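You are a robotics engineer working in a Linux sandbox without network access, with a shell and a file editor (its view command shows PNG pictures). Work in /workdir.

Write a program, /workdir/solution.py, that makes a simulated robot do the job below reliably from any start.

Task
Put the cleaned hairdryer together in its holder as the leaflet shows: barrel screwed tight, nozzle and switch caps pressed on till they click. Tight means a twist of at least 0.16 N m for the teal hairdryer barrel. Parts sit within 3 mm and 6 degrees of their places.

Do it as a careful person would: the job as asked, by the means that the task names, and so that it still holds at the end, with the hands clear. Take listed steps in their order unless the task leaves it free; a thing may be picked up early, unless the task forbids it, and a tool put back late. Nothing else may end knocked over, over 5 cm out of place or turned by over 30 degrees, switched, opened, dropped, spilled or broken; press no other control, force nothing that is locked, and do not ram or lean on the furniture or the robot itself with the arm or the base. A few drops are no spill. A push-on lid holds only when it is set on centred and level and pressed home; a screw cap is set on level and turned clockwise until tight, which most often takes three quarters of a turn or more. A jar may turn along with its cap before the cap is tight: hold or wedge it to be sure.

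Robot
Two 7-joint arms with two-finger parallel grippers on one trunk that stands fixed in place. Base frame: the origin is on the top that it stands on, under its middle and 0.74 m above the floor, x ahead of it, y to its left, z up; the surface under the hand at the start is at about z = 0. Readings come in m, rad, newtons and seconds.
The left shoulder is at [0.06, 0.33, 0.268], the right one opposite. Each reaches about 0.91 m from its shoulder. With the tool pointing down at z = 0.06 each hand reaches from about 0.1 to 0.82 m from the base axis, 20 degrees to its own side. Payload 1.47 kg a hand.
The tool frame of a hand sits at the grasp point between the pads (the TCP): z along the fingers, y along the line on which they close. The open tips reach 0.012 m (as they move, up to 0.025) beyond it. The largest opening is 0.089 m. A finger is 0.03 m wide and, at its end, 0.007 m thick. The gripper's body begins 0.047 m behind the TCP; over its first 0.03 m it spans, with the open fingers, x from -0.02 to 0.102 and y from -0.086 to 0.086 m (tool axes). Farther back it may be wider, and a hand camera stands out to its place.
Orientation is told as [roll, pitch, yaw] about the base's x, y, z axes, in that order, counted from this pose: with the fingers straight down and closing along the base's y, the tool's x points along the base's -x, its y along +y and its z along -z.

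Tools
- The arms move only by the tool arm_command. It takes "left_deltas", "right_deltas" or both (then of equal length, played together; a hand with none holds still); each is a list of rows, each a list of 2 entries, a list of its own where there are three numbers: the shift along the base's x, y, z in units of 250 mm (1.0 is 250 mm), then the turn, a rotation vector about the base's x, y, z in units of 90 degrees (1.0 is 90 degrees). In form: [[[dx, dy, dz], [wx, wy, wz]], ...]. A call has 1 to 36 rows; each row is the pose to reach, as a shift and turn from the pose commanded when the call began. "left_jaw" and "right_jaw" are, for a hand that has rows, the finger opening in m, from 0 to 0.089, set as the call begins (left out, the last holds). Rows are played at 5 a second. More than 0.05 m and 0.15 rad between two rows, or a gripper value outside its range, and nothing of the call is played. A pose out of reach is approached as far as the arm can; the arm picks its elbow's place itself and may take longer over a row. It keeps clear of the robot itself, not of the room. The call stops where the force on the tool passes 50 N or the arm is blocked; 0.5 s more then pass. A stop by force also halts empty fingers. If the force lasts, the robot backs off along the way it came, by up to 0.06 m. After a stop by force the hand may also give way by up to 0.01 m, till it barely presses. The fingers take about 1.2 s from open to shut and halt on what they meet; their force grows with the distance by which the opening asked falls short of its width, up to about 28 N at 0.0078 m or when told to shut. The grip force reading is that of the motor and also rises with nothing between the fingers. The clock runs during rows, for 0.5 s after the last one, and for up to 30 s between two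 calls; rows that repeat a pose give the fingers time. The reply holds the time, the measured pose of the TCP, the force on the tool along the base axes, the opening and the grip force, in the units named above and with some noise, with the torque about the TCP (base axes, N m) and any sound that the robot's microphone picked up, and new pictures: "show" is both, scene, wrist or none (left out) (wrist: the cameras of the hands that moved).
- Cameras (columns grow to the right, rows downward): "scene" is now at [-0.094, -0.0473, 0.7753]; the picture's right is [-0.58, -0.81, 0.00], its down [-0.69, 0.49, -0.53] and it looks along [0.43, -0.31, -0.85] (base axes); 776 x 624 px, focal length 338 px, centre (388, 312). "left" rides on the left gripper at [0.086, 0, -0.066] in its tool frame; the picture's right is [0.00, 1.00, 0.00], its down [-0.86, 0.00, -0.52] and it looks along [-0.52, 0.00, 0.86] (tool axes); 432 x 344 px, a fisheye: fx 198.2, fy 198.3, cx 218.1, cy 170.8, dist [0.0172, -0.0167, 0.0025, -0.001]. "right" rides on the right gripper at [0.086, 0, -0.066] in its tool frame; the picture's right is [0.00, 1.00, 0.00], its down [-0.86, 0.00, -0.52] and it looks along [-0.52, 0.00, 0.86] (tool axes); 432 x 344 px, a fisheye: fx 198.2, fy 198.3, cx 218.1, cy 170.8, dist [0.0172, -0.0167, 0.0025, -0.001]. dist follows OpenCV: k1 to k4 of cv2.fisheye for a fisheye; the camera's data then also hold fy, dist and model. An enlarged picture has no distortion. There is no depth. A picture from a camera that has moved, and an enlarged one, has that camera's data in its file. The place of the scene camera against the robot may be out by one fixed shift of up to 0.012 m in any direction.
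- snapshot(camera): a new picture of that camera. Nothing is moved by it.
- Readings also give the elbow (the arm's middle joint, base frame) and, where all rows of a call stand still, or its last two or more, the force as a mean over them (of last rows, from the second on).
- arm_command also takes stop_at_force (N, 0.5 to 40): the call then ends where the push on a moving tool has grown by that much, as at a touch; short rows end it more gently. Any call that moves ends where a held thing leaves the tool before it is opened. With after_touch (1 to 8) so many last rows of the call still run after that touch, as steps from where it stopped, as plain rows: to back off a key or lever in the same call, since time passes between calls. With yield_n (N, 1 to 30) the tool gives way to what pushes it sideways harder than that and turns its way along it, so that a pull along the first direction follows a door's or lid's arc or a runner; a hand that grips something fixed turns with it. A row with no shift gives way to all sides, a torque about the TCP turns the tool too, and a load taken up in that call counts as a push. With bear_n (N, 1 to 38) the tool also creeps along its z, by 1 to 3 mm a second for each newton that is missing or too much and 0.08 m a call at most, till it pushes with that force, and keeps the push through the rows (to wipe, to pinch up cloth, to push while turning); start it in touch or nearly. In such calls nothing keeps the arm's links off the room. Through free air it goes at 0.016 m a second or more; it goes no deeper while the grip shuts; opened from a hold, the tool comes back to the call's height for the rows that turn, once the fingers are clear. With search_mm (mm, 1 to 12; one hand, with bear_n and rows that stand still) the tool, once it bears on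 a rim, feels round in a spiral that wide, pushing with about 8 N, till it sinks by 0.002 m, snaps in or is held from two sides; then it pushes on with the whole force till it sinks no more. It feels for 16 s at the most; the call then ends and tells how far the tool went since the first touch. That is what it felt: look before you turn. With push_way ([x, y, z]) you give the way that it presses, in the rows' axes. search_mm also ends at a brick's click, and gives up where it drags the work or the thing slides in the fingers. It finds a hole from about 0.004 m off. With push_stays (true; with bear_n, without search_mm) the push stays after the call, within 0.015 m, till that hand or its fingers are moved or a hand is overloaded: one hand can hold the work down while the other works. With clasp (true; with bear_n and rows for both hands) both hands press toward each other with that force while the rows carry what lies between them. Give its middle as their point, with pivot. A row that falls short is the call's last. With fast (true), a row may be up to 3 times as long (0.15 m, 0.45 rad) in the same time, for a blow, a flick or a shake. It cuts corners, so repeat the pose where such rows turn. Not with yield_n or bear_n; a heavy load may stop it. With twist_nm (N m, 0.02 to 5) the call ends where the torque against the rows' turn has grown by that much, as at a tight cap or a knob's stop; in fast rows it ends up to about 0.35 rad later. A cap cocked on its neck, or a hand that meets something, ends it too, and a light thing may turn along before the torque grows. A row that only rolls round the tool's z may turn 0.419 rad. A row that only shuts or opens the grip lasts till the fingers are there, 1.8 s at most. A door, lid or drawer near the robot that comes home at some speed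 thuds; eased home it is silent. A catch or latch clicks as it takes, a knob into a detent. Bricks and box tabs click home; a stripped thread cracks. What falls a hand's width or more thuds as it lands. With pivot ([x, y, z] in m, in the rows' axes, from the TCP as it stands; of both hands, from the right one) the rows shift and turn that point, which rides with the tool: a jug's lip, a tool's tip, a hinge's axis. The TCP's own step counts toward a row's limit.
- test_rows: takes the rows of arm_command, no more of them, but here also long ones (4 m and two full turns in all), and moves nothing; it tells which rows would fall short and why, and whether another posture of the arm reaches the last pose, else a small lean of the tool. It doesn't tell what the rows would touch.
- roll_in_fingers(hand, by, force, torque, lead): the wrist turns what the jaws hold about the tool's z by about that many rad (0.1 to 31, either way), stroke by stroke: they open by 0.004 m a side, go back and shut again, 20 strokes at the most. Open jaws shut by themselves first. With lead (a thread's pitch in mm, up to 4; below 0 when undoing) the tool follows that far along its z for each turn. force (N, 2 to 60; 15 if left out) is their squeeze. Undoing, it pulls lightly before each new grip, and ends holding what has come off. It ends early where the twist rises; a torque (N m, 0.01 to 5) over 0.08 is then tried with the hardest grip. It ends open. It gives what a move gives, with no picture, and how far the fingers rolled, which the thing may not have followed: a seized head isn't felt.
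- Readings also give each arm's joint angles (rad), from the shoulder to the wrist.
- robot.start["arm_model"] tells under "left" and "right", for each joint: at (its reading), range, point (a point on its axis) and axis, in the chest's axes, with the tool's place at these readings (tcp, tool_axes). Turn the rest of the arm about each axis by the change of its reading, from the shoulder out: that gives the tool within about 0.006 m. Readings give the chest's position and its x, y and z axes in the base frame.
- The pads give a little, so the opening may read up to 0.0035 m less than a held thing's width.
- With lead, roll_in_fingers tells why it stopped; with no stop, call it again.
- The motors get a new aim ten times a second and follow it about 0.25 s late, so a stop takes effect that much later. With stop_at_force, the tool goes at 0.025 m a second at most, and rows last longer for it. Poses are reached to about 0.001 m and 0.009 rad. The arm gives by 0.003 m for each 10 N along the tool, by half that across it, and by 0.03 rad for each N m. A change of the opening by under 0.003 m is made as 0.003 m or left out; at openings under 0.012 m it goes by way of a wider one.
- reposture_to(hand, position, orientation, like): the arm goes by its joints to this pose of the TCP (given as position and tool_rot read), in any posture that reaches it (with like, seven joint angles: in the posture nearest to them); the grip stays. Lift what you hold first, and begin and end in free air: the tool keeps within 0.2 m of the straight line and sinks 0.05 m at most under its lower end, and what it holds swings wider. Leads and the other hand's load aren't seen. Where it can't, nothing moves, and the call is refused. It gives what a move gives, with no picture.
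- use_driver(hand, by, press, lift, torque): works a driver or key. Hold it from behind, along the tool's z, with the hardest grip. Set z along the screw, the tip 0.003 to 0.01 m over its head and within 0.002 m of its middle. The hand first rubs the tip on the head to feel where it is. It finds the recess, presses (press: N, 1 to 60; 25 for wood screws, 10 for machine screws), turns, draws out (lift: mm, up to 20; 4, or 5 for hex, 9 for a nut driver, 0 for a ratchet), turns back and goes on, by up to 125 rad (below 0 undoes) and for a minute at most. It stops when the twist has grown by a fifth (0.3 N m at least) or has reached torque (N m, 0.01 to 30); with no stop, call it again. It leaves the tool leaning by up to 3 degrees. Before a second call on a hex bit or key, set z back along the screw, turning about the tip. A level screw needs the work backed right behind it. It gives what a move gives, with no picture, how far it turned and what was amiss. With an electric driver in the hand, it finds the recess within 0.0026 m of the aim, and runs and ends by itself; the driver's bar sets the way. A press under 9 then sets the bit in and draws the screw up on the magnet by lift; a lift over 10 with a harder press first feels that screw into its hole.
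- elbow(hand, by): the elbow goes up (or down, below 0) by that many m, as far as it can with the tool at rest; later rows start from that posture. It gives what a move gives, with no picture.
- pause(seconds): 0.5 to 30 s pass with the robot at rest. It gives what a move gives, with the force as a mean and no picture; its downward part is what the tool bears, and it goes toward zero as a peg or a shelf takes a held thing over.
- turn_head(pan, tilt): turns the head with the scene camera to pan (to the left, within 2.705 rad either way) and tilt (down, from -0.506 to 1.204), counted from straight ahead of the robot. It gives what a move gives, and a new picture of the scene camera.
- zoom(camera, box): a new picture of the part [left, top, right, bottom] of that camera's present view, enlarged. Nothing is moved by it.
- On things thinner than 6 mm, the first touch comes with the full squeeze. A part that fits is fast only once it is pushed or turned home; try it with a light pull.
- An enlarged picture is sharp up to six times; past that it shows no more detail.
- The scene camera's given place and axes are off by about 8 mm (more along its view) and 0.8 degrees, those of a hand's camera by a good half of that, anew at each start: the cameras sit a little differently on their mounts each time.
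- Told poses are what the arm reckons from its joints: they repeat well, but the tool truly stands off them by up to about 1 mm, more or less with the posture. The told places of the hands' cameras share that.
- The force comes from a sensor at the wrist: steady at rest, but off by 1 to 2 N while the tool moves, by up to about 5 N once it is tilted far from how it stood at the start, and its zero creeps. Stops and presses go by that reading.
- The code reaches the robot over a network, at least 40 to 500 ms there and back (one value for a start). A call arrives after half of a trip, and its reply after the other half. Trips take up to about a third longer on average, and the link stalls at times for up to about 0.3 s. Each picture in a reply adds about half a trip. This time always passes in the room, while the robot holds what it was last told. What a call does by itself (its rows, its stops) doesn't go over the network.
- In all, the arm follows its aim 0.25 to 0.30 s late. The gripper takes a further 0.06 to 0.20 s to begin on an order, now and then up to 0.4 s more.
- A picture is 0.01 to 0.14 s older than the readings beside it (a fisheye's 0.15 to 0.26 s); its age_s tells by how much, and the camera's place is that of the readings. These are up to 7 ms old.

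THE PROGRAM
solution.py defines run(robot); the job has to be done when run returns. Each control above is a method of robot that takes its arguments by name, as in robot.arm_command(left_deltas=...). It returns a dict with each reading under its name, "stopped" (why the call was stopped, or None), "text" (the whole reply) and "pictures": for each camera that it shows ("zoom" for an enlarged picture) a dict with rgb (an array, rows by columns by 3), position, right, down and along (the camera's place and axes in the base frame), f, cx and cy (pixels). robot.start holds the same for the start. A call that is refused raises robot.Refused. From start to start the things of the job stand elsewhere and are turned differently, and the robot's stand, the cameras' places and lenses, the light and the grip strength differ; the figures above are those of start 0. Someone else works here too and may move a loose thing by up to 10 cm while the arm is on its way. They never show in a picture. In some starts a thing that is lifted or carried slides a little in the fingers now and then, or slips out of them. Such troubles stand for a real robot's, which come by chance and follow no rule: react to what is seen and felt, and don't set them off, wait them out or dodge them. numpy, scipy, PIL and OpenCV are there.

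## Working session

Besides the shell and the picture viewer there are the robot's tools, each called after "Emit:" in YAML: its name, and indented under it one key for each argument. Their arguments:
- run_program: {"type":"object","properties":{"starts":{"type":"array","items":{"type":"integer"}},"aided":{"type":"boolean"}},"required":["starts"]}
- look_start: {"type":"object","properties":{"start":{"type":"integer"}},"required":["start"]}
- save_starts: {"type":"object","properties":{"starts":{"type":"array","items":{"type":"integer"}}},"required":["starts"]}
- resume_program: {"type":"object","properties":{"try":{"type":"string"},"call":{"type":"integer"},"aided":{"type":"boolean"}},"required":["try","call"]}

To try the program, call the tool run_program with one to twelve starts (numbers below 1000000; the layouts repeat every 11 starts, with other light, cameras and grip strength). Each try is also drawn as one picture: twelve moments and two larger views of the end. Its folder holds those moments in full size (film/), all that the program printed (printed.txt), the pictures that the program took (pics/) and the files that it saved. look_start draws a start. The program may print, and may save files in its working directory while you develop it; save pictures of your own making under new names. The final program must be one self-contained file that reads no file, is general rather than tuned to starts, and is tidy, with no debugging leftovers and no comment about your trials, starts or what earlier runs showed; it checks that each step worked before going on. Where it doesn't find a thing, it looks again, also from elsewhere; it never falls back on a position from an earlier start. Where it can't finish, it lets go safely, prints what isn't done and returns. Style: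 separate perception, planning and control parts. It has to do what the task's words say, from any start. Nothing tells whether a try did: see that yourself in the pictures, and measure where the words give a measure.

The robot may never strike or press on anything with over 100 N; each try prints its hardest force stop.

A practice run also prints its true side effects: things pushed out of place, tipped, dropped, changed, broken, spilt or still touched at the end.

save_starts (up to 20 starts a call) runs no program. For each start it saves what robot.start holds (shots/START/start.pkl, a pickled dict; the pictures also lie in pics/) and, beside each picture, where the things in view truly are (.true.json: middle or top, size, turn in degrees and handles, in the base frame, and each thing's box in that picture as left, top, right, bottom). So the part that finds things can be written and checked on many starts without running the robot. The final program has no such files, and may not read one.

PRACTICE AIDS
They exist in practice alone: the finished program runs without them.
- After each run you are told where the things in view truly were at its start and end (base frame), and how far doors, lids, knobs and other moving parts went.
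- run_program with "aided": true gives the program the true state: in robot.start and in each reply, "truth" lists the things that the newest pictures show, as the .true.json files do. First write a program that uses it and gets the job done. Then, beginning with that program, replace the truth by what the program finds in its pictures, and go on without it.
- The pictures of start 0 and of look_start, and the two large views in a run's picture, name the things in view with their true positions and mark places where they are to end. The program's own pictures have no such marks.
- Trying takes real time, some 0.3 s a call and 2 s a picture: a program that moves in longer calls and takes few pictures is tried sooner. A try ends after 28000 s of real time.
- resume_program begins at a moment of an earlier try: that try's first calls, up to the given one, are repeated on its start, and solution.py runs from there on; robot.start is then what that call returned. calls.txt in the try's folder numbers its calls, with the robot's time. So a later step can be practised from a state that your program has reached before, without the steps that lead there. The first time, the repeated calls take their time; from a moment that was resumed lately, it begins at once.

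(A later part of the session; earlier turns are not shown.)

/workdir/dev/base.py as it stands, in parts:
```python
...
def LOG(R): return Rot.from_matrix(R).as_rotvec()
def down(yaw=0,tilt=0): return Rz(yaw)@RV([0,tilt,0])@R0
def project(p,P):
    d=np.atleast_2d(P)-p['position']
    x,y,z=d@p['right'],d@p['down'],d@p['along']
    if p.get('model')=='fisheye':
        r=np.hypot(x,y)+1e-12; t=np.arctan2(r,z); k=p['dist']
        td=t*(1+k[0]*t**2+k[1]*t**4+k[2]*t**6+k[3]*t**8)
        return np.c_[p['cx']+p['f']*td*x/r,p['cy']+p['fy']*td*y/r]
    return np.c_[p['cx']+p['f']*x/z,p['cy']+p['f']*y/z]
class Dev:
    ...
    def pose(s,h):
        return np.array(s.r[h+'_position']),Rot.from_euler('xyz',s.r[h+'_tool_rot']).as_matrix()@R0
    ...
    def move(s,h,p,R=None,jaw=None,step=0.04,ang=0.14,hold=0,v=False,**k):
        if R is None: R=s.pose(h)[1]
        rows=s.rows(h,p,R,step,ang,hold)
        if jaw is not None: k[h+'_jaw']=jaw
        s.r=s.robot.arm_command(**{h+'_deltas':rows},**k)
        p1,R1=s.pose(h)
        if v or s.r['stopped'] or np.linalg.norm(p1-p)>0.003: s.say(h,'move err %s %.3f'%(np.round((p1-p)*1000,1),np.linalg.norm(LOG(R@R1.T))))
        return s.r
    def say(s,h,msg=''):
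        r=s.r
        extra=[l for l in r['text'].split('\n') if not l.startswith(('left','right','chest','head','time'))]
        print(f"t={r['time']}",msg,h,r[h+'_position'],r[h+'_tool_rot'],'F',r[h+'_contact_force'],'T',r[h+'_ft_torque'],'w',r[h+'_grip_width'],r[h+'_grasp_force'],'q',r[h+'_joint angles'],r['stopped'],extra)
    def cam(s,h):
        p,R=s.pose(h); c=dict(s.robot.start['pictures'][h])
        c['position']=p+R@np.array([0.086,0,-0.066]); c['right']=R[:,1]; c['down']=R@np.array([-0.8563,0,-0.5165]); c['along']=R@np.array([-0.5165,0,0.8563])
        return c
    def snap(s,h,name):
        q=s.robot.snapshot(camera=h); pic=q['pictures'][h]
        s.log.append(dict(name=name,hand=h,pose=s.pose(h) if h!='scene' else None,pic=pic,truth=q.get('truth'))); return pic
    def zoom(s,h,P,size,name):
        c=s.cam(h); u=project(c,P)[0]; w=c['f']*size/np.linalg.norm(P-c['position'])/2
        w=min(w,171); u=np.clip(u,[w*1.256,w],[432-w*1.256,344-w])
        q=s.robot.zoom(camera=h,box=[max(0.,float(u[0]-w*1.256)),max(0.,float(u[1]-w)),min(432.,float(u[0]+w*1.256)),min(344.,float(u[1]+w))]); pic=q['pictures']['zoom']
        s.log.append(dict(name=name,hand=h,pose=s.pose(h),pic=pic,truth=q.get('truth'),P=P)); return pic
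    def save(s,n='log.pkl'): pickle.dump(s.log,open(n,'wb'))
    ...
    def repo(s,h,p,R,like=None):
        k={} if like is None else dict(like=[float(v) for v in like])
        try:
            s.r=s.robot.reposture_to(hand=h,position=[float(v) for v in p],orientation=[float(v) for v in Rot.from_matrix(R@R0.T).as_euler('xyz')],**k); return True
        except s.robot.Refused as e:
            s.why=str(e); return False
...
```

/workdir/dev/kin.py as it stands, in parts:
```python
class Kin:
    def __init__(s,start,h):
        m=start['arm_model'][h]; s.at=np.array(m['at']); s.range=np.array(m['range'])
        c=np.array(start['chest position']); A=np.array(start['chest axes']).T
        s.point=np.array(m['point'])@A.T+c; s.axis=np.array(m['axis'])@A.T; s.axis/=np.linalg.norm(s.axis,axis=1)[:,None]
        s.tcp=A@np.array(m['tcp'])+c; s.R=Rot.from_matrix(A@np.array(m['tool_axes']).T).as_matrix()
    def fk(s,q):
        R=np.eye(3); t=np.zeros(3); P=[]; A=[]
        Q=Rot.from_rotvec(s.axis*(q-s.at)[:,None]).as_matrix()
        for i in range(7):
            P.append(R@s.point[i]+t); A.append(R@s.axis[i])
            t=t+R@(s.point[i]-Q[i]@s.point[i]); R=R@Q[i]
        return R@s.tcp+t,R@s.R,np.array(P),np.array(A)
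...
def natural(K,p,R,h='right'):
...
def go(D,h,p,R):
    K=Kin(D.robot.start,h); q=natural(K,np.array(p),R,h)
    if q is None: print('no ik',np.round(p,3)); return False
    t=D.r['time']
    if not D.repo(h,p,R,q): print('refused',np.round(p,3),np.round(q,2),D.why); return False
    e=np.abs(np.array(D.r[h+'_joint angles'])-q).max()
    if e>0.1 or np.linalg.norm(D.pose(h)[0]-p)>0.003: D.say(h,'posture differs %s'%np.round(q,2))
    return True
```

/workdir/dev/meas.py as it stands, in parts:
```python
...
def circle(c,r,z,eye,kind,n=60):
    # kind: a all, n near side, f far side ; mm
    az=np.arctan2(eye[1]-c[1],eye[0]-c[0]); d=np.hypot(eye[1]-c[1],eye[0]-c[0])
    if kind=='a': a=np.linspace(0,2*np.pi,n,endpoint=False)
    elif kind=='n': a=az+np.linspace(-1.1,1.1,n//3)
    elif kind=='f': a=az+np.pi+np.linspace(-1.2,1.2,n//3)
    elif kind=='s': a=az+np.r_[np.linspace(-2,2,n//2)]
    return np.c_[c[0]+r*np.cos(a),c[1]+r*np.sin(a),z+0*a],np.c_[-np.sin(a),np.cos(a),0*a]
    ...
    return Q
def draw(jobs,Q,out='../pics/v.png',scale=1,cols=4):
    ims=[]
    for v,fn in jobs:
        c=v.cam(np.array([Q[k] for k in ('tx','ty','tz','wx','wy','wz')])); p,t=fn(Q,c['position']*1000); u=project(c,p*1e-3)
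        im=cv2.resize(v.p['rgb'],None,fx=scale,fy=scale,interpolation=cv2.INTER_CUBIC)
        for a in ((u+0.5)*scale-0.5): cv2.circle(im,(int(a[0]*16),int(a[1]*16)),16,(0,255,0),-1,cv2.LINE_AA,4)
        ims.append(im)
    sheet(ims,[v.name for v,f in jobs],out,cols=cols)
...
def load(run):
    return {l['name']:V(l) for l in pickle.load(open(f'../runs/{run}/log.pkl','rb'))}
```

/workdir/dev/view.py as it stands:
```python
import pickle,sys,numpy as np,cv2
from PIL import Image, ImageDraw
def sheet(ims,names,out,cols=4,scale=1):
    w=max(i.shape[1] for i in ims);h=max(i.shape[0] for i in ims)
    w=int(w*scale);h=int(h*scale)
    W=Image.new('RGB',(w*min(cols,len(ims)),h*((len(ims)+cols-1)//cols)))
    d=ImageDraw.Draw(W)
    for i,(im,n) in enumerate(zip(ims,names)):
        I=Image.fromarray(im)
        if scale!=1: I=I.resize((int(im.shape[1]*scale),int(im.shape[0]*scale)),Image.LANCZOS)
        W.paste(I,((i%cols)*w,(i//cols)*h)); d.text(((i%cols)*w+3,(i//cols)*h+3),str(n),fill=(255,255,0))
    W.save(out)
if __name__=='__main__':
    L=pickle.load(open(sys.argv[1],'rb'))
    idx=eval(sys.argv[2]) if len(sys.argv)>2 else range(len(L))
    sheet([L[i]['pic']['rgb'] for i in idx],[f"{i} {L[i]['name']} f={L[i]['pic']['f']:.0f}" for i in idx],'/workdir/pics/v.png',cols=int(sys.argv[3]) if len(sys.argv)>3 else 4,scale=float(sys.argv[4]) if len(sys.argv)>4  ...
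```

View /workdir/pics/v.png

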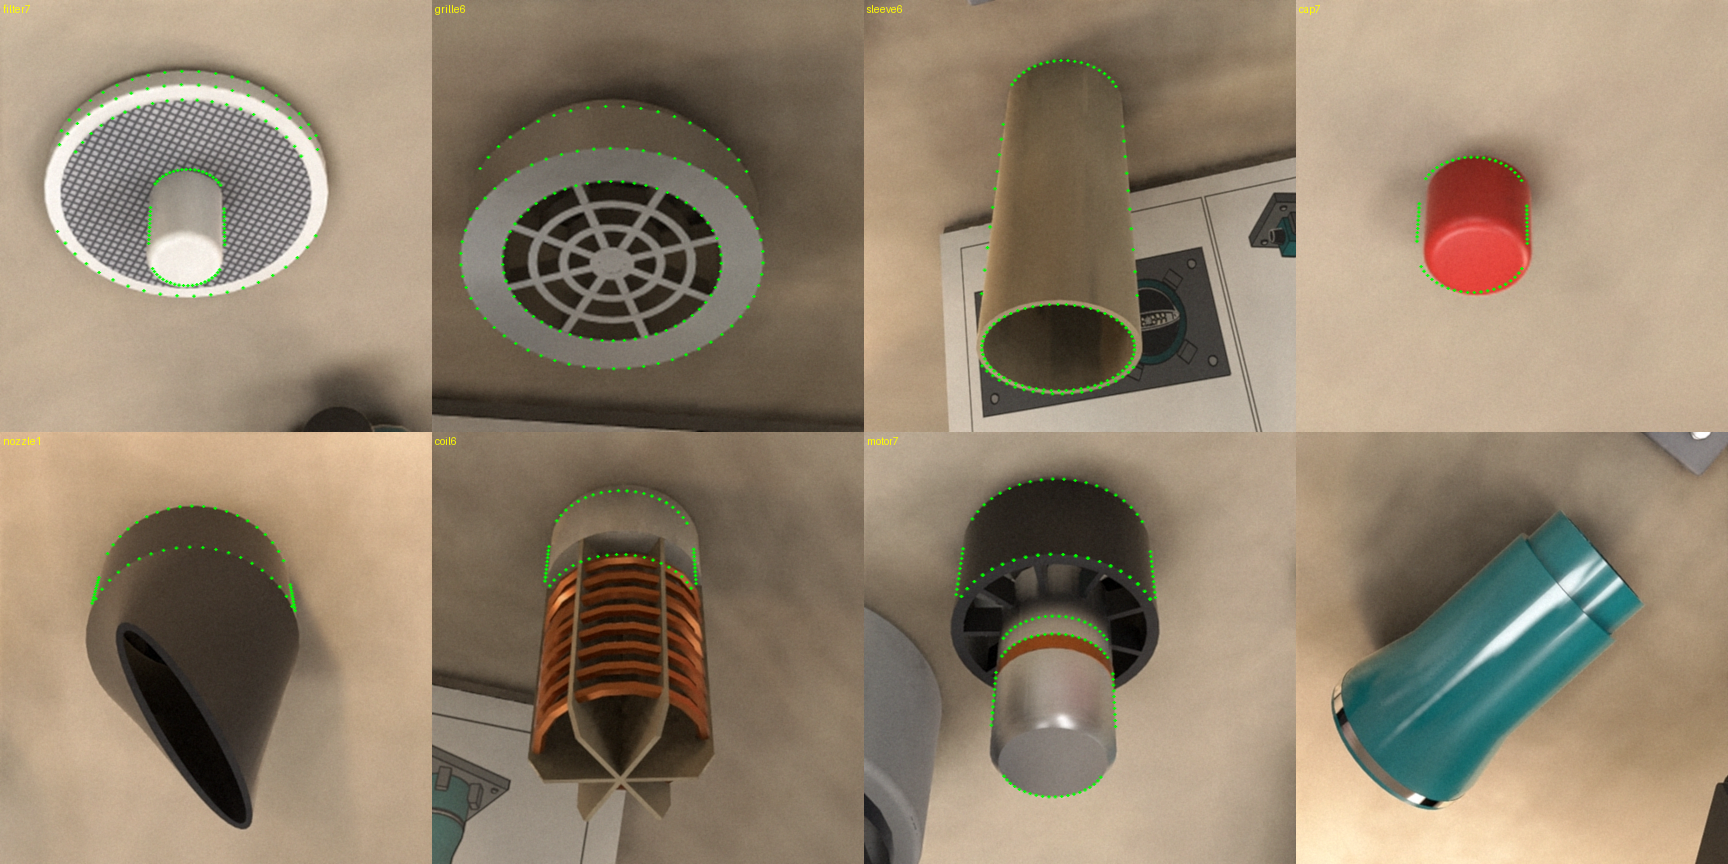

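```bash
cd /workdir
cd dev; cat > e4.py <<'E'
def run(robot):
    D=Dev(robot); h='right'
    try:
        go(D,'left',[0.2,0.6,0.3],down(np.pi+1.1))
        r=robot.turn_head(pan=0,tilt=0.85); sc=r['pictures']['scene']
        P=np.array([0.25,0.0,0.42]); ray=sc['position']-P; ray/=np.linalg.norm(ray)
        z=np.array([0,1.,0]); z-=ray*(z@ray); z/=np.linalg.norm(z)
        for name,R in (('front',np.c_[ray,np.cross(z,ray),z]),('side',np.c_[np.cross(ray,z),ray,z])):
            if not D.repo(h,P,R): print(name,D.why); continue
            for jaw in ((0.089,0.045,0.013) if name=='front' else (0.013,)):
                D.move(h,D.pose(h)[0],jaw=jaw,hold=8,v=True)
                for c,w in ((P-z*0.03,75),(P-z*0.12,150)):
                    u=project(sc,c)[0]
                    q=robot.zoom(camera='scene',box=[u[0]-w,u[1]-w*0.8,u[0]+w,u[1]+w*0.8])
                    D.log.append(dict(name=f'{name}{jaw}_{w}',pose=D.pose(h),pic=q['pictures']['zoom']))
                D.snap(h,f'f{name}{jaw}')
        go(D,h,[0.3,-0.2,0.25],down(np.pi)); D.move(h,D.pose(h)[0],jaw=0.089,hold=5)
        for j,(rel,d,z) in enumerate([(-2.2,0.09,0.17),(-1.1,0.07,0.17),(0,0.07,0.17),(1.1,0.07,0.17),(2.2,0.09,0.17)]):
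            for n,P in (('cup',np.array([0.334,-0.09,0.02])),('end',np.array([0.334,-0.22,0.02]))):
                az=np.arctan2(P[1]+0.33,P[0]-0.06); R=down(az+np.pi+rel)
                p=P*[1,1,0]+R[:,0]*d+[0,0,z]-R@np.array([0.086,0,-0.066])
                if go(D,h,p,R):
                    if n=='cup': D.zoom(h,P,0.11,f'{n}{j}a')
                    D.r=robot.pause(seconds=0.7)
                    D.zoom(h,P,0.11,f'{n}{j}')
                    print(n,j,D.log[-2]['pic']['position']-D.log[-1]['pic']['position'])
    finally: D.save()
E
cat base.py kin.py e4.py > ../solution.py
```

```text
(no output)
```

Emit:
run_program:
  starts: [1]
  aided: true

```text
start 1: the program ran to its end; ended at 69 s after 57 calls; force stops 0; side effects: none; picture: runs/009_start1/film.png
truly, at the start (base frame, m): teal hairdryer housing middle [0.184, -0.118, 0.027], turned 84.0 degrees; white lint filter middle [0.183, 0.034, 0.011], turned 46.0 degrees; hairdryer fan motor middle [0.09, 0.05, 0.033], turned -105.0 degrees; copper heater coil middle [0.428, 0.091, 0.034], turned -71.0 degrees; beige mica sleeve middle [0.442, -0.237, 0.046], turned -10.0 degrees; steel front grille middle [0.442, -0.04, 0.008], turned 113.0 degrees; teal hairdryer barrel middle [0.36, -0.339, 0.028], turned 168.0 degrees; black hairdryer nozzle middle [0.242, -0.401, 0.031], turned -59.0 degrees; red switch cap middle [0.274, 0.1, 0.007], turned -94.0 degrees; blue switch cap middle [0.321, 0.15, 0.007], turned 134.0 degrees; empty tissue box middle [0.71, -0.1, 0.441], turned 94.0 degrees; leaflet middle [0.586, -0.097, 0.133], turned -90.0 degrees; desk bell middle [0.7, 0.25, 0.428], turned 90.0 degrees; snake plant middle [0.7, -0.47, 0.575], turned 90.0 degrees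; pink gift box lid flap middle [0.315, 0.223, 0.002], turned to 0.0 degrees (shut 90.0, open 0.0)
truly, at the end (base frame, m): teal hairdryer housing middle [0.184, -0.118, 0.027], turned 84.0 degrees; white lint filter middle [0.183, 0.034, 0.011], turned 46.0 degrees; hairdryer fan motor middle [0.09, 0.05, 0.033], turned -105.0 degrees; copper heater coil middle [0.428, 0.091, 0.034], turned -71.0 degrees; beige mica sleeve middle [0.442, -0.237, 0.046], turned -10.0 degrees; steel front grille middle [0.442, -0.04, 0.008], turned 113.0 degrees; teal hairdryer barrel middle [0.36, -0.339, 0.028], turned 168.0 degrees; black hairdryer nozzle middle [0.242, -0.401, 0.031], turned -59.0 degrees; red switch cap middle [0.274, 0.1, 0.007], turned -94.0 degrees; blue switch cap middle [0.321, 0.15, 0.007], turned 134.0 degrees; leaflet middle [0.586, -0.097, 0.133], turned -90.0 degrees; pink gift box right side middle [0.199, 0.542, 0.002], turned to 0.0 degrees (shut 90.0, open 0.0); pink gift box front wall middle [0.315, 0.653, 0.002], turned to -0.0 degrees (shut 90.0, open 0.0); pink gift box middle [0.315, 0.542, 0.002], turned -180.0 degrees; pink gift box wall top middle [0.315, 0.681, 0.002], turned to -0.0 degrees (shut 90.0, open 0.0); pink gift box inner wall middle [0.315, 0.708, 0.002], turned to -0.0 degrees (shut 90.0, open 0.0)
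truly, parts that move: pink gift box lid flap turns from 90 (shut) to 0 (open) degrees: 0 at the start, 0 to 0 on the way, 0 at the end; pink gift box right side turns from 90 (shut) to 0 (open) degrees: 0 at the start, 0 to 0 on the way, 0 at the end; pink gift box front wall turns from 90 (shut) to 0 (open) degrees: -0 at the start, -0 to -0 on the way, -0 at the end; pink gift box wall top turns from 90 (shut) to 0 (open) degrees: -0 at the start, -0 to -0 on the way, -0 at the end; pink gift box inner wall turns from 90 (shut) to 0 (open) degrees: -0 at the start, -0 to -0 on the way, -0 at the end; pink gift box right back ear turns from 90 (shut) to 0 (open) degrees: 0 at the start, 0 to 0 on the way, 0 at the end; pink gift box right front ear turns from 90 (shut) to 0 (open) degrees: -0 at the start, -0 to -0 on the way, -0 at the end
t=14.1 move err [0.1 0.  0.1] 0.000 right [0.2497, -0.0002, 0.4202] [1.569, 0.86, -0.004] F [-1.3, 0.7, 0.9] T [-0.15, -0.02, -0.19] w 0.0888 0.1 q [0.518, -0.937, 0.058, 2.831, 1.806, 1.063, -2.653] None []
t=17.5 move err [ 0.   0.  -0.1] 0.000 right [0.2497, -0.0002, 0.4201] [1.569, 0.86, -0.004] F [-1.2, 0.6, 0.8] T [-0.13, -0.02, -0.18] w 0.0452 0.2 q [0.518, -0.937, 0.058, 2.831, 1.806, 1.063, -2.653] None []
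t=20.8 move err [0. 0. 0.] 0.000 right [0.2497, -0.0002, 0.4201] [1.569, 0.86, -0.004] F [-1.2, 0.6, 0.9] T [-0.14, -0.01, -0.17] w 0.0132 0.0 q [0.518, -0.937, 0.058, 2.831, 1.806, 1.063, -2.653] None []
t=29.6 move err [ 0.1 -0.1  0.1] 0.001 right [0.2496, 0.0004, 0.4198] [1.572, -0.71, 0.002] F [-1.0, 1.3, 1.1] T [-0.19, -0.01, -0.14] w 0.0132 0.1 q [1.234, -1.025, -0.38, 2.805, 1.669, 0.515, 1.948] None []
cup 0 [0.e+00 1.e-04 2.e-04]
end 0 [0.0306 0.1278 0.0003]
cup 1 [-1.e-04  6.e-04 -2.e-04]
end 1 [0.0122 0.1499 0.    ]
cup 2 [-1.e-04  5.e-04  0.e+00]
end 2 [-0.0127  0.149   0.0004]
cup 3 [ 0.e+00 -1.e-04  1.e-04]
end 3 [-0.0241  0.1282  0.0005]
cup 4 [-0.0001  0.0003 -0.0001]
end 4 [-0.0116  0.1017  0.0005]
```

```bash
cd /workdir/dev; cat > m6.py <<'E'
from meas import *
L=pickle.load(open('../runs/009_start1/log.pkl','rb')); L={l['name']:l for l in L}
def tview(n,ax,res,z0,z1,half):
    l=L[n]; p,R=l['pose']; A,Z=np.meshgrid(np.arange(-half,half,res),np.arange(z0,z1,res))
    P=p+1e-3*(A.reshape(-1,1)*R[:,ax]+Z.reshape(-1,1)*R[:,2])
    u=project(l['pic'],P).reshape(*A.shape,2).astype(np.float32)
    im=cv2.remap(l['pic']['rgb'],u[...,0],u[...,1],cv2.INTER_CUBIC); im=(255*(im/255.)**0.7).astype(np.uint8)
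    st=10 if res<0.35 else 20
    for x in range(-half//st*st+st,half,st):
        u=int((x+half)/res); cv2.putText(im,str(x),(u-8,im.shape[0]-4),0,0.3,(255,0,0))
        for z in range(z0//st*st+st,z1,st): cv2.circle(im,(u,int((z-z0)/res)),1,(255,0,0),-1)
    for z in range(z0//st*st+st,z1,st): cv2.putText(im,str(z),(2,int((z-z0)/res)+3),0,0.3,(255,0,0))
    return im
ims=[tview('front0.089_75',1,0.32,-100,40,90),tview('front0.045_75',1,0.32,-100,40,90),tview('front0.013_75',1,0.32,-100,40,90),tview('side0.013_75',0,0.32,-100,40,90),tview('front0.089_150',1,0.7,-270,40,150),tview('side0.013_150',0,0.7,-270,40,150)]
sheet(ims,['']*6,'../pics/v.png',cols=3)
E
python3 m6.py
```

```text
(no output)
```

View /workdir/pics/v.png

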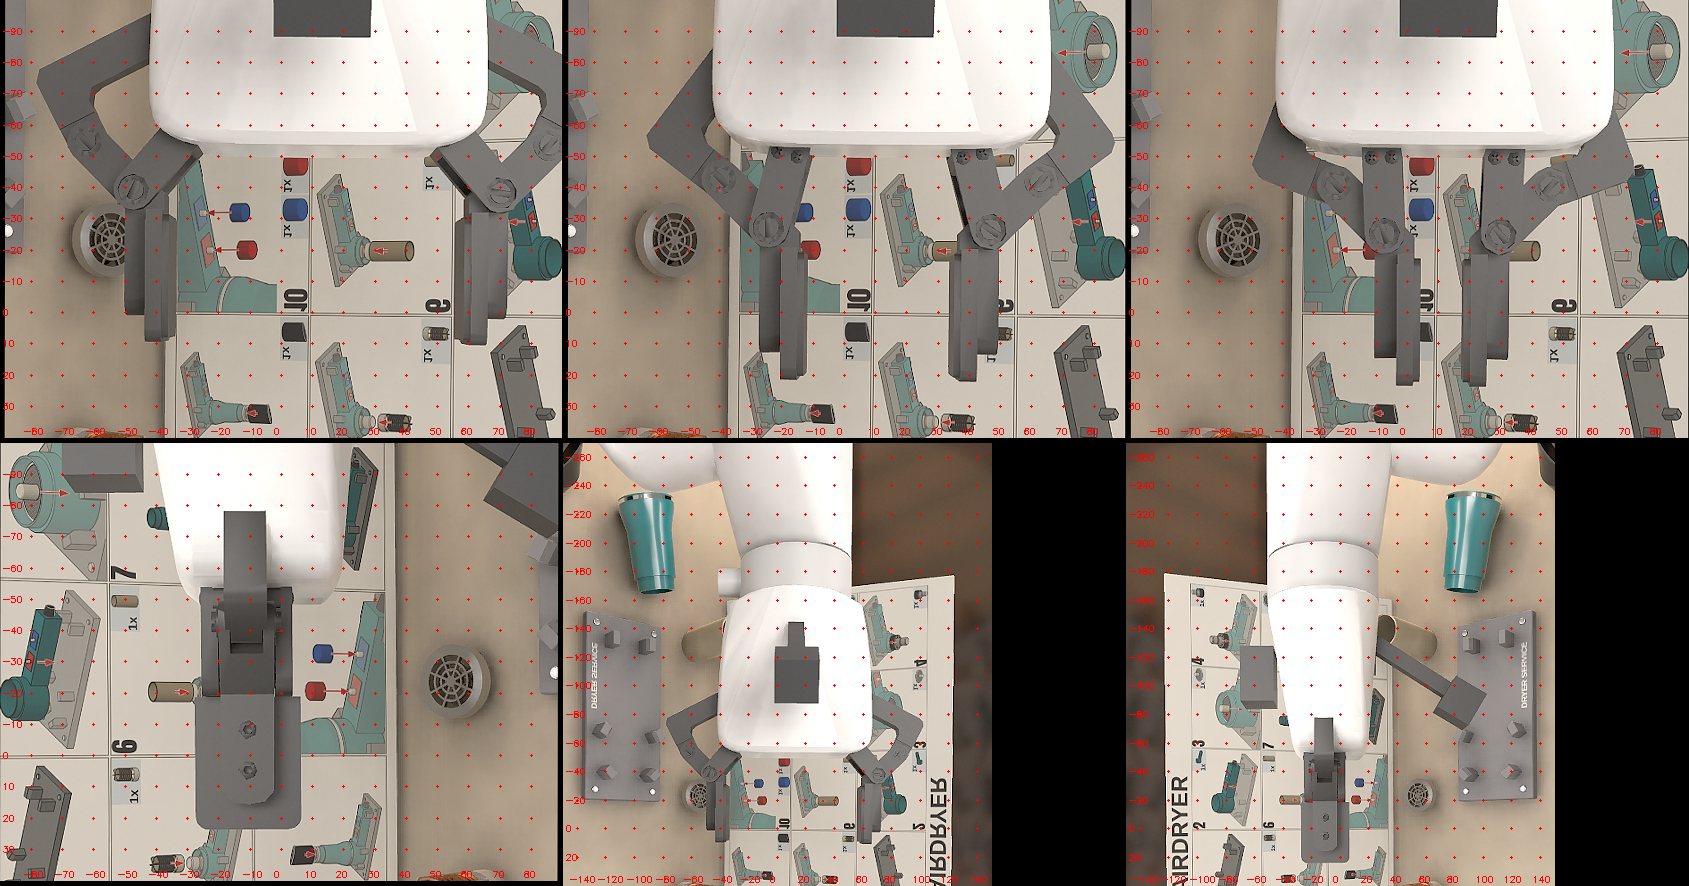

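```bash
cd /workdir/dev
python3 - <<'E'
from meas import *
L=pickle.load(open('../runs/009_start1/log.pkl','rb')); L={l['name']:l for l in L}
ims=[cv2.resize(L['side0.013_150']['pic']['rgb'],(537,432))[:,50:482]]+[L[n]['pic']['rgb'] for n in('cup2','end3','ffront0.013')]
sheet(ims,['']*4,'../pics/v.png',cols=4)
E
```

```text
(no output)
```

View /workdir/pics/v.png

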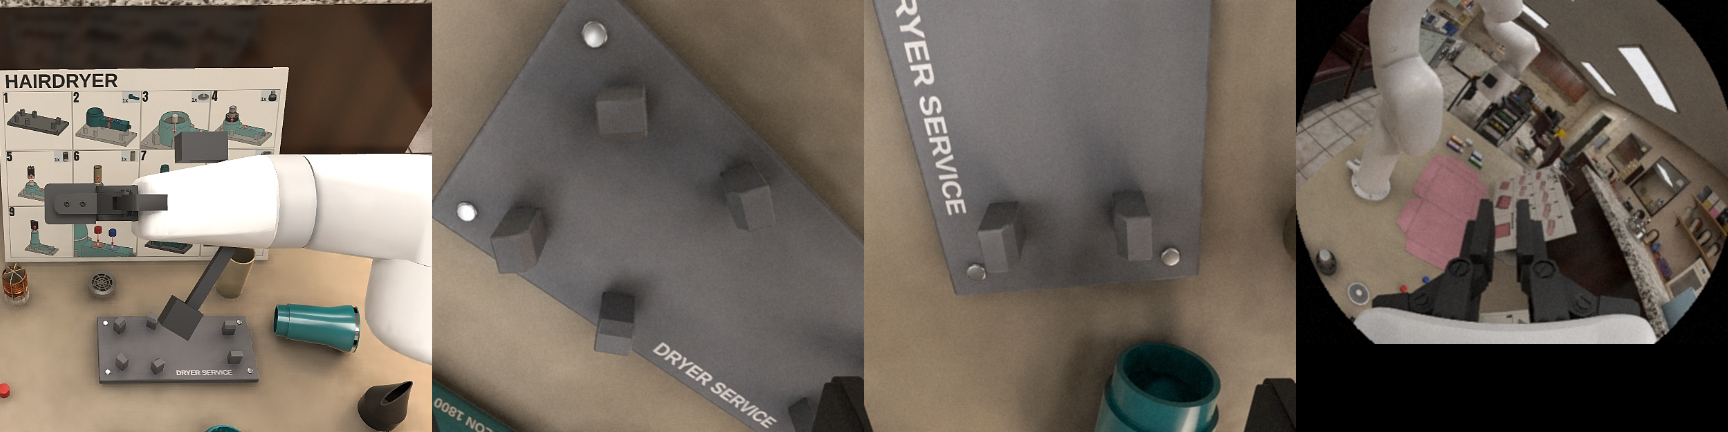

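```bash
cd /workdir/dev
python3 - <<'E'
import pickle
d=pickle.load(open('../shots/1/start.pkl','rb'))
open('model1.py','w').write('START1='+repr({k:d[k] for k in ('arm_model','chest position','chest axes')})+'\nCAM0='+repr({k:(v.tolist() if hasattr(v,'tolist') else v) for k,v in d['pictures']['right'].items() if k!='rgb'})+'\n')
E
sed -i 's/K=Kin(D.robot.start,h)/K=Kin(START1,h)/' kin.py; sed -i "s/c=dict(s.robot.start\['pictures'\]\[h\])/c=dict(CAM0)/" base.py
cat > mech.py <<'E'
h='right'; CUP=np.array([0.3341,-0.08975,0]); HY=np.radians(-89.8)
def ext(w): return 0.012+0.055*(np.sqrt(1-(0.644-(0.0445-w/2)/0.055)**2)-0.765)
def travel(D,p,R):
    K=Kin(START1,h); q0=np.array(D.r['right_joint angles']); q1=natural(K,np.array(p),R)
    n=max(2,int(np.abs(q1-q0).max()/0.02)); path=[K.fk(q0+(q1-q0)*i/n)[:2] for i in range(1,n+1)]
    pts=[]; last=D.pose(h)
    for i,(a,A) in enumerate(path):
        if np.linalg.norm(a-last[0])>0.03 or np.linalg.norm(LOG(A@last[1].T))>0.11 or i==n-1: pts.append((a,A)); last=(a,A)
    for i in range(0,len(pts),18):
        p0,Q=D.pose(h)
        D.r=D.robot.arm_command(right_deltas=[[list((a-p0)/0.25),list(LOG(A@Q.T)/(np.pi/2))] for a,A in pts[i:i+18]])
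    e=np.array(D.r['right_joint angles'])-q1
    if np.abs(e).max()>0.1 or D.r['stopped']: print('travel dq',np.round(e,2),D.r['stopped'])
def fine(D,p,R):
    for _ in range(3):
        D.move(h,p,R,hold=1)
        e=D.pose(h)[0]-p
        if np.linalg.norm(e)<0.00025: break
    print('fine',_,np.round(e*1000,1),np.round(LOG(D.pose(h)[1]@R.T)*1000))
def jaw(D,w,n=1):
    D.r=D.robot.arm_command(right_deltas=[[[0,0,0],[0,0,0]]]*n,right_jaw=w)
def tr(D,key):
    q=D.robot.snapshot(camera='scene'); D.log.append(dict(name='s'+key,pic=q['pictures']['scene']))
    T=[t for t in q['truth'] if key in t['name']]
    print('TRUTH',[(t['centre'],t['yaw'],t['tilt']) for t in T])
def pick(D,P,R,w,name,up=0.25,wo=None):
    P=np.array(P); travel(D,[P[0],P[1],up],R); jaw(D,wo or w+0.014)
    D.move(h,P+[0,0,0.04],R); fine(D,P,R); jaw(D,0.0); D.say(h,'grip '+name)
    D.move(h,[P[0],P[1],up],R,hold=2); D.say(h,'lifted')
    p,Q=D.pose(h); D.zoom(h,p+Q[:,2]*0.03,0.09,name+'_held')
def insert(D,P,R,zs,ze,name,w,up=0.25,F=6):
    travel(D,[P[0],P[1],up],R); D.move(h,[P[0],P[1],zs+0.01],R); fine(D,np.array([P[0],P[1],zs]),R); D.say(h,'above')
    p,Q=D.pose(h); D.zoom(h,p+Q[:,2]*0.04,0.11,name+'_above')
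    D.move(h,[P[0],P[1],ze],R,step=0.004,stop_at_force=F,v=True)
def leave(D,w,name,up=0.25):
    jaw(D,w); D.say(h,'open'); p,R=D.pose(h); D.move(h,[p[0],p[1],up],R,v=True); tr(D,name)
    D.zoom(h,CUP+[0,0,0.07],0.11,name+'_done')
E
cat > e5.py <<'E'
def run(robot):
    D=Dev(robot)
    try:
        go(D,'left',[0.2,0.6,0.3],down(np.pi+1.1)); go(D,h,[0.33,-0.3,0.3],down(np.pi))
        y=np.radians(84.3); d=np.array([np.cos(y),np.sin(y),0]); e=np.array([np.cos(HY),np.sin(HY),0])
        pick(D,np.array([0.1776,-0.1786,0.028])+0.055*d,down(y+np.pi),0.032,'housing')
        insert(D,CUP+0.055*e,down(HY+np.pi),0.07,0.03,'housing',0.032); leave(D,0.045,'housing')
        R=down(np.pi+0.72)
        pick(D,[0.183,0.0339,0.031],down(np.pi+1.2),0.013,'filter',wo=0.03)
        insert(D,CUP,R,0.105,0.035,'filter',0.013); leave(D,0.018,'filter')
        pick(D,[0.0898,0.05,0.068],down(np.pi+0.7),0.027,'motor')
        insert(D,CUP,R,0.14,0.07,'motor',0.027); leave(D,0.036,'motor')
        pick(D,[0.4278,0.091,0.06],down(np.radians(-71+360)),0.037,'coil')
        insert(D,CUP,R,0.15,0.09,'coil',0.037); leave(D,0.05,'coil')
        pick(D,[0.4416,-0.2372,0.08],down(np.radians(90)),0.042,'sleeve',up=0.27)
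        insert(D,CUP,R,0.24,0.11,'sleeve',0.042,up=0.27); leave(D,0.056,'sleeve')
    finally: D.save()
E
cat base.py kin.py model1.py mech.py e5.py > ../solution.py
```

```text
(no output)
```

Emit:
run_program:
  starts: [1]
  aided: true

```text
start 1: the program ran to its end; ended at 150 s after 105 calls; force stops 0; side effects: none; picture: runs/010_start1/film.png
truly, at the start (base frame, m): teal hairdryer housing middle [0.184, -0.118, 0.027], turned 84.0 degrees; white lint filter middle [0.183, 0.034, 0.011], turned 46.0 degrees; hairdryer fan motor middle [0.09, 0.05, 0.033], turned -105.0 degrees; copper heater coil middle [0.428, 0.091, 0.034], turned -71.0 degrees; beige mica sleeve middle [0.442, -0.237, 0.046], turned -10.0 degrees; steel front grille middle [0.442, -0.04, 0.008], turned 113.0 degrees; teal hairdryer barrel middle [0.36, -0.339, 0.028], turned 168.0 degrees; black hairdryer nozzle middle [0.242, -0.401, 0.031], turned -59.0 degrees; red switch cap middle [0.274, 0.1, 0.007], turned -94.0 degrees; blue switch cap middle [0.321, 0.15, 0.007], turned 134.0 degrees; empty tissue box middle [0.71, -0.1, 0.441], turned 94.0 degrees; leaflet middle [0.586, -0.097, 0.133], turned -90.0 degrees; desk bell middle [0.7, 0.25, 0.428], turned 90.0 degrees; snake plant middle [0.7, -0.47, 0.575], turned 90.0 degrees; pink gift box lid flap middle [0.315, 0.223, 0.002], turned to 0.0 degrees (shut 90.0, open 0.0)
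truly, at the end (base frame, m): teal hairdryer housing middle [0.335, -0.15, 0.039], turned -90.0 degrees; white lint filter middle [0.335, -0.09, 0.026], turned 18.0 degrees; hairdryer fan motor middle [0.335, -0.089, 0.053], turned -104.0 degrees; copper heater coil middle [0.334, -0.09, 0.106], turned -139.0 degrees; beige mica sleeve middle [0.333, -0.089, 0.095], turned 120.0 degrees; steel front grille middle [0.442, -0.04, 0.008], turned 113.0 degrees; teal hairdryer barrel middle [0.36, -0.339, 0.028], turned 168.0 degrees; black hairdryer nozzle middle [0.242, -0.401, 0.031], turned -59.0 degrees; red switch cap middle [0.274, 0.1, 0.007], turned -94.0 degrees; blue switch cap middle [0.321, 0.15, 0.007], turned 134.0 degrees; leaflet middle [0.586, -0.097, 0.133], turned -90.0 degrees; pink gift box right side middle [0.199, 0.542, 0.002], turned to 0.0 degrees (shut 90.0, open 0.0); pink gift box front wall middle [0.315, 0.653, 0.002], turned to -0.0 degrees (shut 90.0, open 0.0); pink gift box middle [0.315, 0.542, 0.002], turned -180.0 degrees; pink gift box wall top middle [0.315, 0.681, 0.002], turned to -0.0 degrees (shut 90.0, open 0.0); pink gift box inner wall middle [0.315, 0.708, 0.002], turned to -0.0 degrees (shut 90.0, open 0.0)
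truly, parts that move: pink gift box lid flap turns from 90 (shut) to 0 (open) degrees: 0 at the start, 0 to 0 on the way, 0 at the end; pink gift box right side turns from 90 (shut) to 0 (open) degrees: 0 at the start, 0 to 0 on the way, 0 at the end; pink gift box front wall turns from 90 (shut) to 0 (open) degrees: -0 at the start, -0 to -0 on the way, -0 at the end; pink gift box wall top turns from 90 (shut) to 0 (open) degrees: -0 at the start, -0 to -0 on the way, -0 at the end; pink gift box inner wall turns from 90 (shut) to 0 (open) degrees: -0 at the start, -0 to -0 on the way, -0 at the end; pink gift box right back ear turns from 90 (shut) to 0 (open) degrees: 0 at the start, 0 to 0 on the way, 0 at the end; pink gift box right lid wing turns from 90 (shut) to 0 (open) degrees: 0 at the start, 0 to 0 on the way, 0 at the end; pink gift box lid turns from 90 (shut) to 0 (open) degrees: 0 at the start, 0 to 0 on the way, 0 at the end
.387, 2.557, 0.115, 0.796, -0.087] stopped in row 7 (right hand): the force on the tool changed by as much as was asked; the commanded pose now lies on the row's line, as far along as the tool got ["stopped in row 7 (right hand): the force on the tool changed by as much as was asked; the commanded pose now lies on the row's line, as far along as the tool got"]
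t=115.8 open right [0.3342, -0.0897, 0.1321] [0.002, -0.004, -2.424] F [-0.2, 0.0, 0.1] T [0.0, -0.04, 0.0] w 0.0496 0.0 q [0.333, -0.222, 0.387, 2.557, 0.113, 0.796, -0.087] None []
t=117.0 move err [-0.2  0.   0.4] 0.004 right [0.334, -0.0897, 0.2504] [0.002, 0.0, -2.422] F [-0.2, 0.1, 0.3] T [0.0, -0.03, 0.0] w 0.0496 0.0 q [0.34, -0.394, 0.335, 2.342, 0.134, 1.176, -0.119] None []
TRUTH [([0.334, -0.09, 0.106], -139.0, 0)]
travel dq [-0.43 -0.02  0.38 -0.    0.12  0.01 -0.1 ] None
fine 2 [-0.6 -0.9 -0.6] [4. 0. 3.]
t=130.3 grip sleeve right [0.4411, -0.2381, 0.0795] [0.0, -0.004, 1.574] F [-0.1, 0.2, 0.6] T [-0.05, 0.01, 0.0] w 0.0413 27.5 q [-0.19, 0.007, 0.426, 2.519, 0.0, 0.616, 1.803] None []
t=132.3 lifted right [0.4421, -0.2369, 0.2705] [-0.004, -0.002, 1.573] F [-0.2, 0.0, -0.6] T [0.0, -0.03, 0.0] w 0.0413 27.3 q [-0.175, -0.307, 0.368, 2.211, 0.117, 1.216, 1.707] None []
travel dq [-0.36 -0.02  0.31 -0.    0.13  0.01 -0.11] None
fine 2 [-0.8  0.1 -0.1] [ 0.  0. -2.]
t=140.4 above right [0.3333, -0.0896, 0.2399] [0.0, 0.0, -2.424] F [-0.6, 0.2, -0.6] T [-0.02, -0.09, 0.01] w 0.0413 27.2 q [0.365, -0.386, 0.318, 2.368, 0.129, 1.145, -0.11] None []
t=147.2 move err [ 0.3  0.5 19.4] 0.002 right [0.3344, -0.0892, 0.1294] [0.0, 0.0, -2.424] F [-0.6, 0.3, 0.9] T [-0.07, -0.1, 0.01] w 0.0413 27.6 q [0.36, -0.213, 0.361, 2.562, 0.106, 0.782, -0.079] stopped in row 30 (right hand): the force on the tool changed by as much as was asked; the commanded pose now lies on the row's line, as far along as the tool got ["stopped in row 30 (right hand): the force on the tool changed by as much as was asked; the commanded pose now lies on the row's line, as far along as the tool got"]
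t=148.4 open right [0.3343, -0.0892, 0.1293] [0.0, 0.0, -2.424] F [-0.4, 0.1, 0.0] T [-0.02, -0.05, 0.01] w 0.0564 0.0 q [0.36, -0.213, 0.361, 2.562, 0.106, 0.782, -0.079] None []
t=149.8 move err [ 0.1 -0.4  0.4] 0.002 right [0.3344, -0.0896, 0.2504] [0.0, 0.002, -2.424] F [-0.5, 0.2, 0.4] T [-0.02, -0.09, 0.0] w 0.0564 0.0 q [0.367, -0.391, 0.312, 2.342, 0.127, 1.175, -0.11] None []
TRUTH [([0.333, -0.089, 0.095], 120.0, 0)]
```

```bash
cd /workdir; cat > dev/pr.sh <<'E'
#!/bin/bash
R=${1:-$(ls -d /workdir/runs/* | tail -1)}
sed -E 's/ q \[[^]]*\]//; s/ right / /; s/, /,/g; s/ None \[\]//' $R/printed.txt
E
chmod +x dev/pr.sh; dev/pr.sh | head -42
```

```text
travel dq [-0.27 -0.02  0.2   0.    0.16  0.02 -0.17] None
fine 2 [-0.3 -0.5  0.2] [2. 5. 6.]
t=18.1 grip housing [0.1828,-0.1245,0.0283] [-0.005,0.002,-1.664] F [-1.0,-0.8,2.5] T [0.25,-0.08,0.05] w 0.032 28.1
t=20.3 lifted [0.1838,-0.1243,0.2493] [-0.002,0.0,-1.672] F [-0.1,0.0,-1.2] T [0.0,-0.01,-0.01] w 0.032 28.0
travel dq [-0.84 -0.17  0.68 -0.02  0.42  0.09 -0.39] None
fine 2 [-0.9  0.  -0.6] [-0.  3.  4.]
t=31.6 above [0.3334,-0.1447,0.0694] [0.003,0.0,1.578] F [-0.2,0.1,-1.1] T [-0.02,-0.04,0.0] w 0.032 27.6
t=34.2 move err [-0.2 -0.4 10.3] 0.006 [0.3341,-0.1451,0.0403] [-0.005,0.002,1.576] F [0.5,0.2,-1.4] T [-0.02,0.0,-0.02] w 0.032 28.1 stopped in row 10 (right hand): the force on the tool changed by as much as was asked; the commanded pose now lies on the row's line,as far along as the tool got ["stopped in row 10 (right hand): the force on the tool changed by as much as was asked; the commanded pose now lies on the row's line,as far along as the tool got"]
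t=35.9 open [0.334,-0.145,0.0404] [-0.005,0.0,1.576] F [0.5,0.2,0.6] T [-0.02,0.07,0.0] w 0.0452 0.1
t=37.7 move err [1.  0.  0.2] 0.004 [0.335,-0.145,0.2502] [-0.009,-0.002,1.576] F [0.4,0.3,0.4] T [-0.06,0.05,0.0] w 0.0452 0.0
TRUTH [([0.334,-0.152,0.039],-90.0,0)]
travel dq [-0.73 -0.08  0.65 -0.01  0.24  0.03 -0.21] None
fine 2 [ 0.8 -0.2 -0.7] [-2.  1. -4.]
t=51.4 grip filter [0.1839,0.0337,0.0304] [0.003,0.0,-1.946] F [0.4,0.4,0.8] T [-0.06,0.01,0.0] w 0.0128 28.5
t=53.6 lifted [0.1821,0.0337,0.2506] [0.002,-0.002,-1.937] F [0.2,0.2,0.5] T [-0.03,0.02,0.0] w 0.0128 28.1
travel dq [-0.5  -0.04  0.44 -0.    0.18  0.02 -0.16] None
fine 2 [-0.5 -0.1 -0.1] [ 4.  1. -2.]
t=60.5 above [0.3336,-0.0898,0.1049] [-0.004,0.002,-2.424] F [-0.1,-0.2,-0.3] T [0.03,-0.02,-0.01] w 0.0128 27.7
t=64.6 move err [ 0.1  0.5 11.3] 0.003 [0.3342,-0.0892,0.0463] [-0.002,0.002,-2.423] F [-0.1,0.4,0.8] T [0.01,-0.03,0.0] w 0.0128 28.2 stopped in row 17 (right hand): the force on the tool changed by as much as was asked; the commanded pose now lies on the row's line,as far along as the tool got ["stopped in row 17 (right hand): the force on the tool changed by as much as was asked; the commanded pose now lies on the row's line,as far along as the tool got"]
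t=65.7 open [0.3342,-0.0893,0.0466] [-0.002,0.004,-2.424] F [0.3,0.5,0.9] T [-0.16,-0.06,-0.01] w 0.0144 0.1
t=67.5 move err [ 0.3 -0.3 -0.1] 0.007 [0.3345,-0.0896,0.2499] [0.002,-0.002,-2.424] F [0.0,0.6,-0.1] T [-0.09,-0.01,-0.01] w 0.0176 0.2
TRUTH [([0.334,-0.091,0.027],18.0,0)]
travel dq [-1.01 -0.21  0.87 -0.02  0.41  0.08 -0.35] None
fine 2 [0.1 0.4 0.1] [-2. -1. -0.]
t=77.5 grip motor [0.09,0.0504,0.0677] [0.0,-0.003,-2.442] F [0.1,-1.5,4.1] T [0.02,0.0,-0.02] w 0.0268 28.4
t=79.7 lifted [0.0894,0.0493,0.2504] [-0.004,0.0,-2.438] F [0.1,0.3,-1.2] T [-0.05,0.02,-0.01] w 0.0268 28.2
travel dq [-0.46 -0.04  0.4  -0.    0.17  0.01 -0.15] None
fine 2 [-0.3 -0.4  0.2] [-2. -4. -1.]
t=86.7 above [0.3338,-0.0901,0.1402] [0.004,0.002,-2.423] F [-0.3,0.1,-0.8] T [-0.01,-0.04,0.0] w 0.0268 28.0
t=90.5 move err [ 0.2  0.4 18.8] 0.005 [0.3343,-0.0893,0.0888] [0.004,0.002,-2.423] F [0.2,0.2,0.7] T [-0.02,0.0,0.0] w 0.0268 27.9 stopped in row 16 (right hand): the force on the tool changed by as much as was asked; the commanded pose now lies on the row's line,as far along as the tool got ["stopped in row 16 (right hand): the force on the tool changed by as much as was asked; the commanded pose now lies on the row's line,as far along as the tool got"]
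t=91.7 open [0.3351,-0.0891,0.0905] [-0.003,-0.002,-2.422] F [-0.4,0.0,4.6] T [-0.06,0.02,-0.02] w 0.036 0.0
t=93.1 move err [-0.9 -0.8 -1.8] 0.000 [0.3342,-0.0899,0.2482] [-0.003,-0.002,-2.422] F [-0.1,0.7,0.2] T [-0.1,-0.01,-0.02] w 0.036 0.0
TRUTH [([0.335,-0.088,0.053],-104.0,0)]
travel dq [-0.4   0.03  0.48 -0.   -0.15  0.01  0.1 ] None
fine 2 [0.7 0.5 0.2] [-5.  3.  0.]
t=103.5 grip coil [0.428,0.0916,0.0602] [0.0,-0.007,-1.239] F [-0.2,0.0,0.7] T [0.01,-0.07,0.0] w 0.0356 28.2
t=105.5 lifted [0.4284,0.0907,0.2499] [-0.002,-0.002,-1.239] F [-0.5,0.5,-0.7] T [-0.09,-0.08,-0.01] w 0.0356 28.1
travel dq [-0.38 -0.02  0.34 -0.    0.14  0.01 -0.12] None
fine 2 [ 0.2  0.6 -0.6] [-3.  0. -2.]
t=112.5 above [0.3343,-0.0891,0.1494] [0.002,-0.002,-2.424] F [-0.2,0.3,-0.2] T [-0.03,-0.03,0.01] w 0.0356 28.1
t=114.6 move err [ 0.1  0.  42.2] 0.005 [0.3342,-0.0897,0.1322] [0.002,-0.004,-2.424] F [-0.1,0.2,1.0] T [-0.06,0.01,0.0] w 0.0356 28.0 stopped in row 7 (right hand): the force on the tool changed by as much as was asked; the commanded pose now lies on the row's line,as far along as the tool got ["stopped in row 7 (right hand): the force on the tool changed by as much as was asked; the commanded pose now lies on the row's line,as far along as the tool got"]
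t=115.8 open [0.3342,-0.0897,0.1321] [0.002,-0.004,-2.424] F [-0.2,0.0,0.1] T [0.0,-0.04,0.0] w 0.0496 0.0
```

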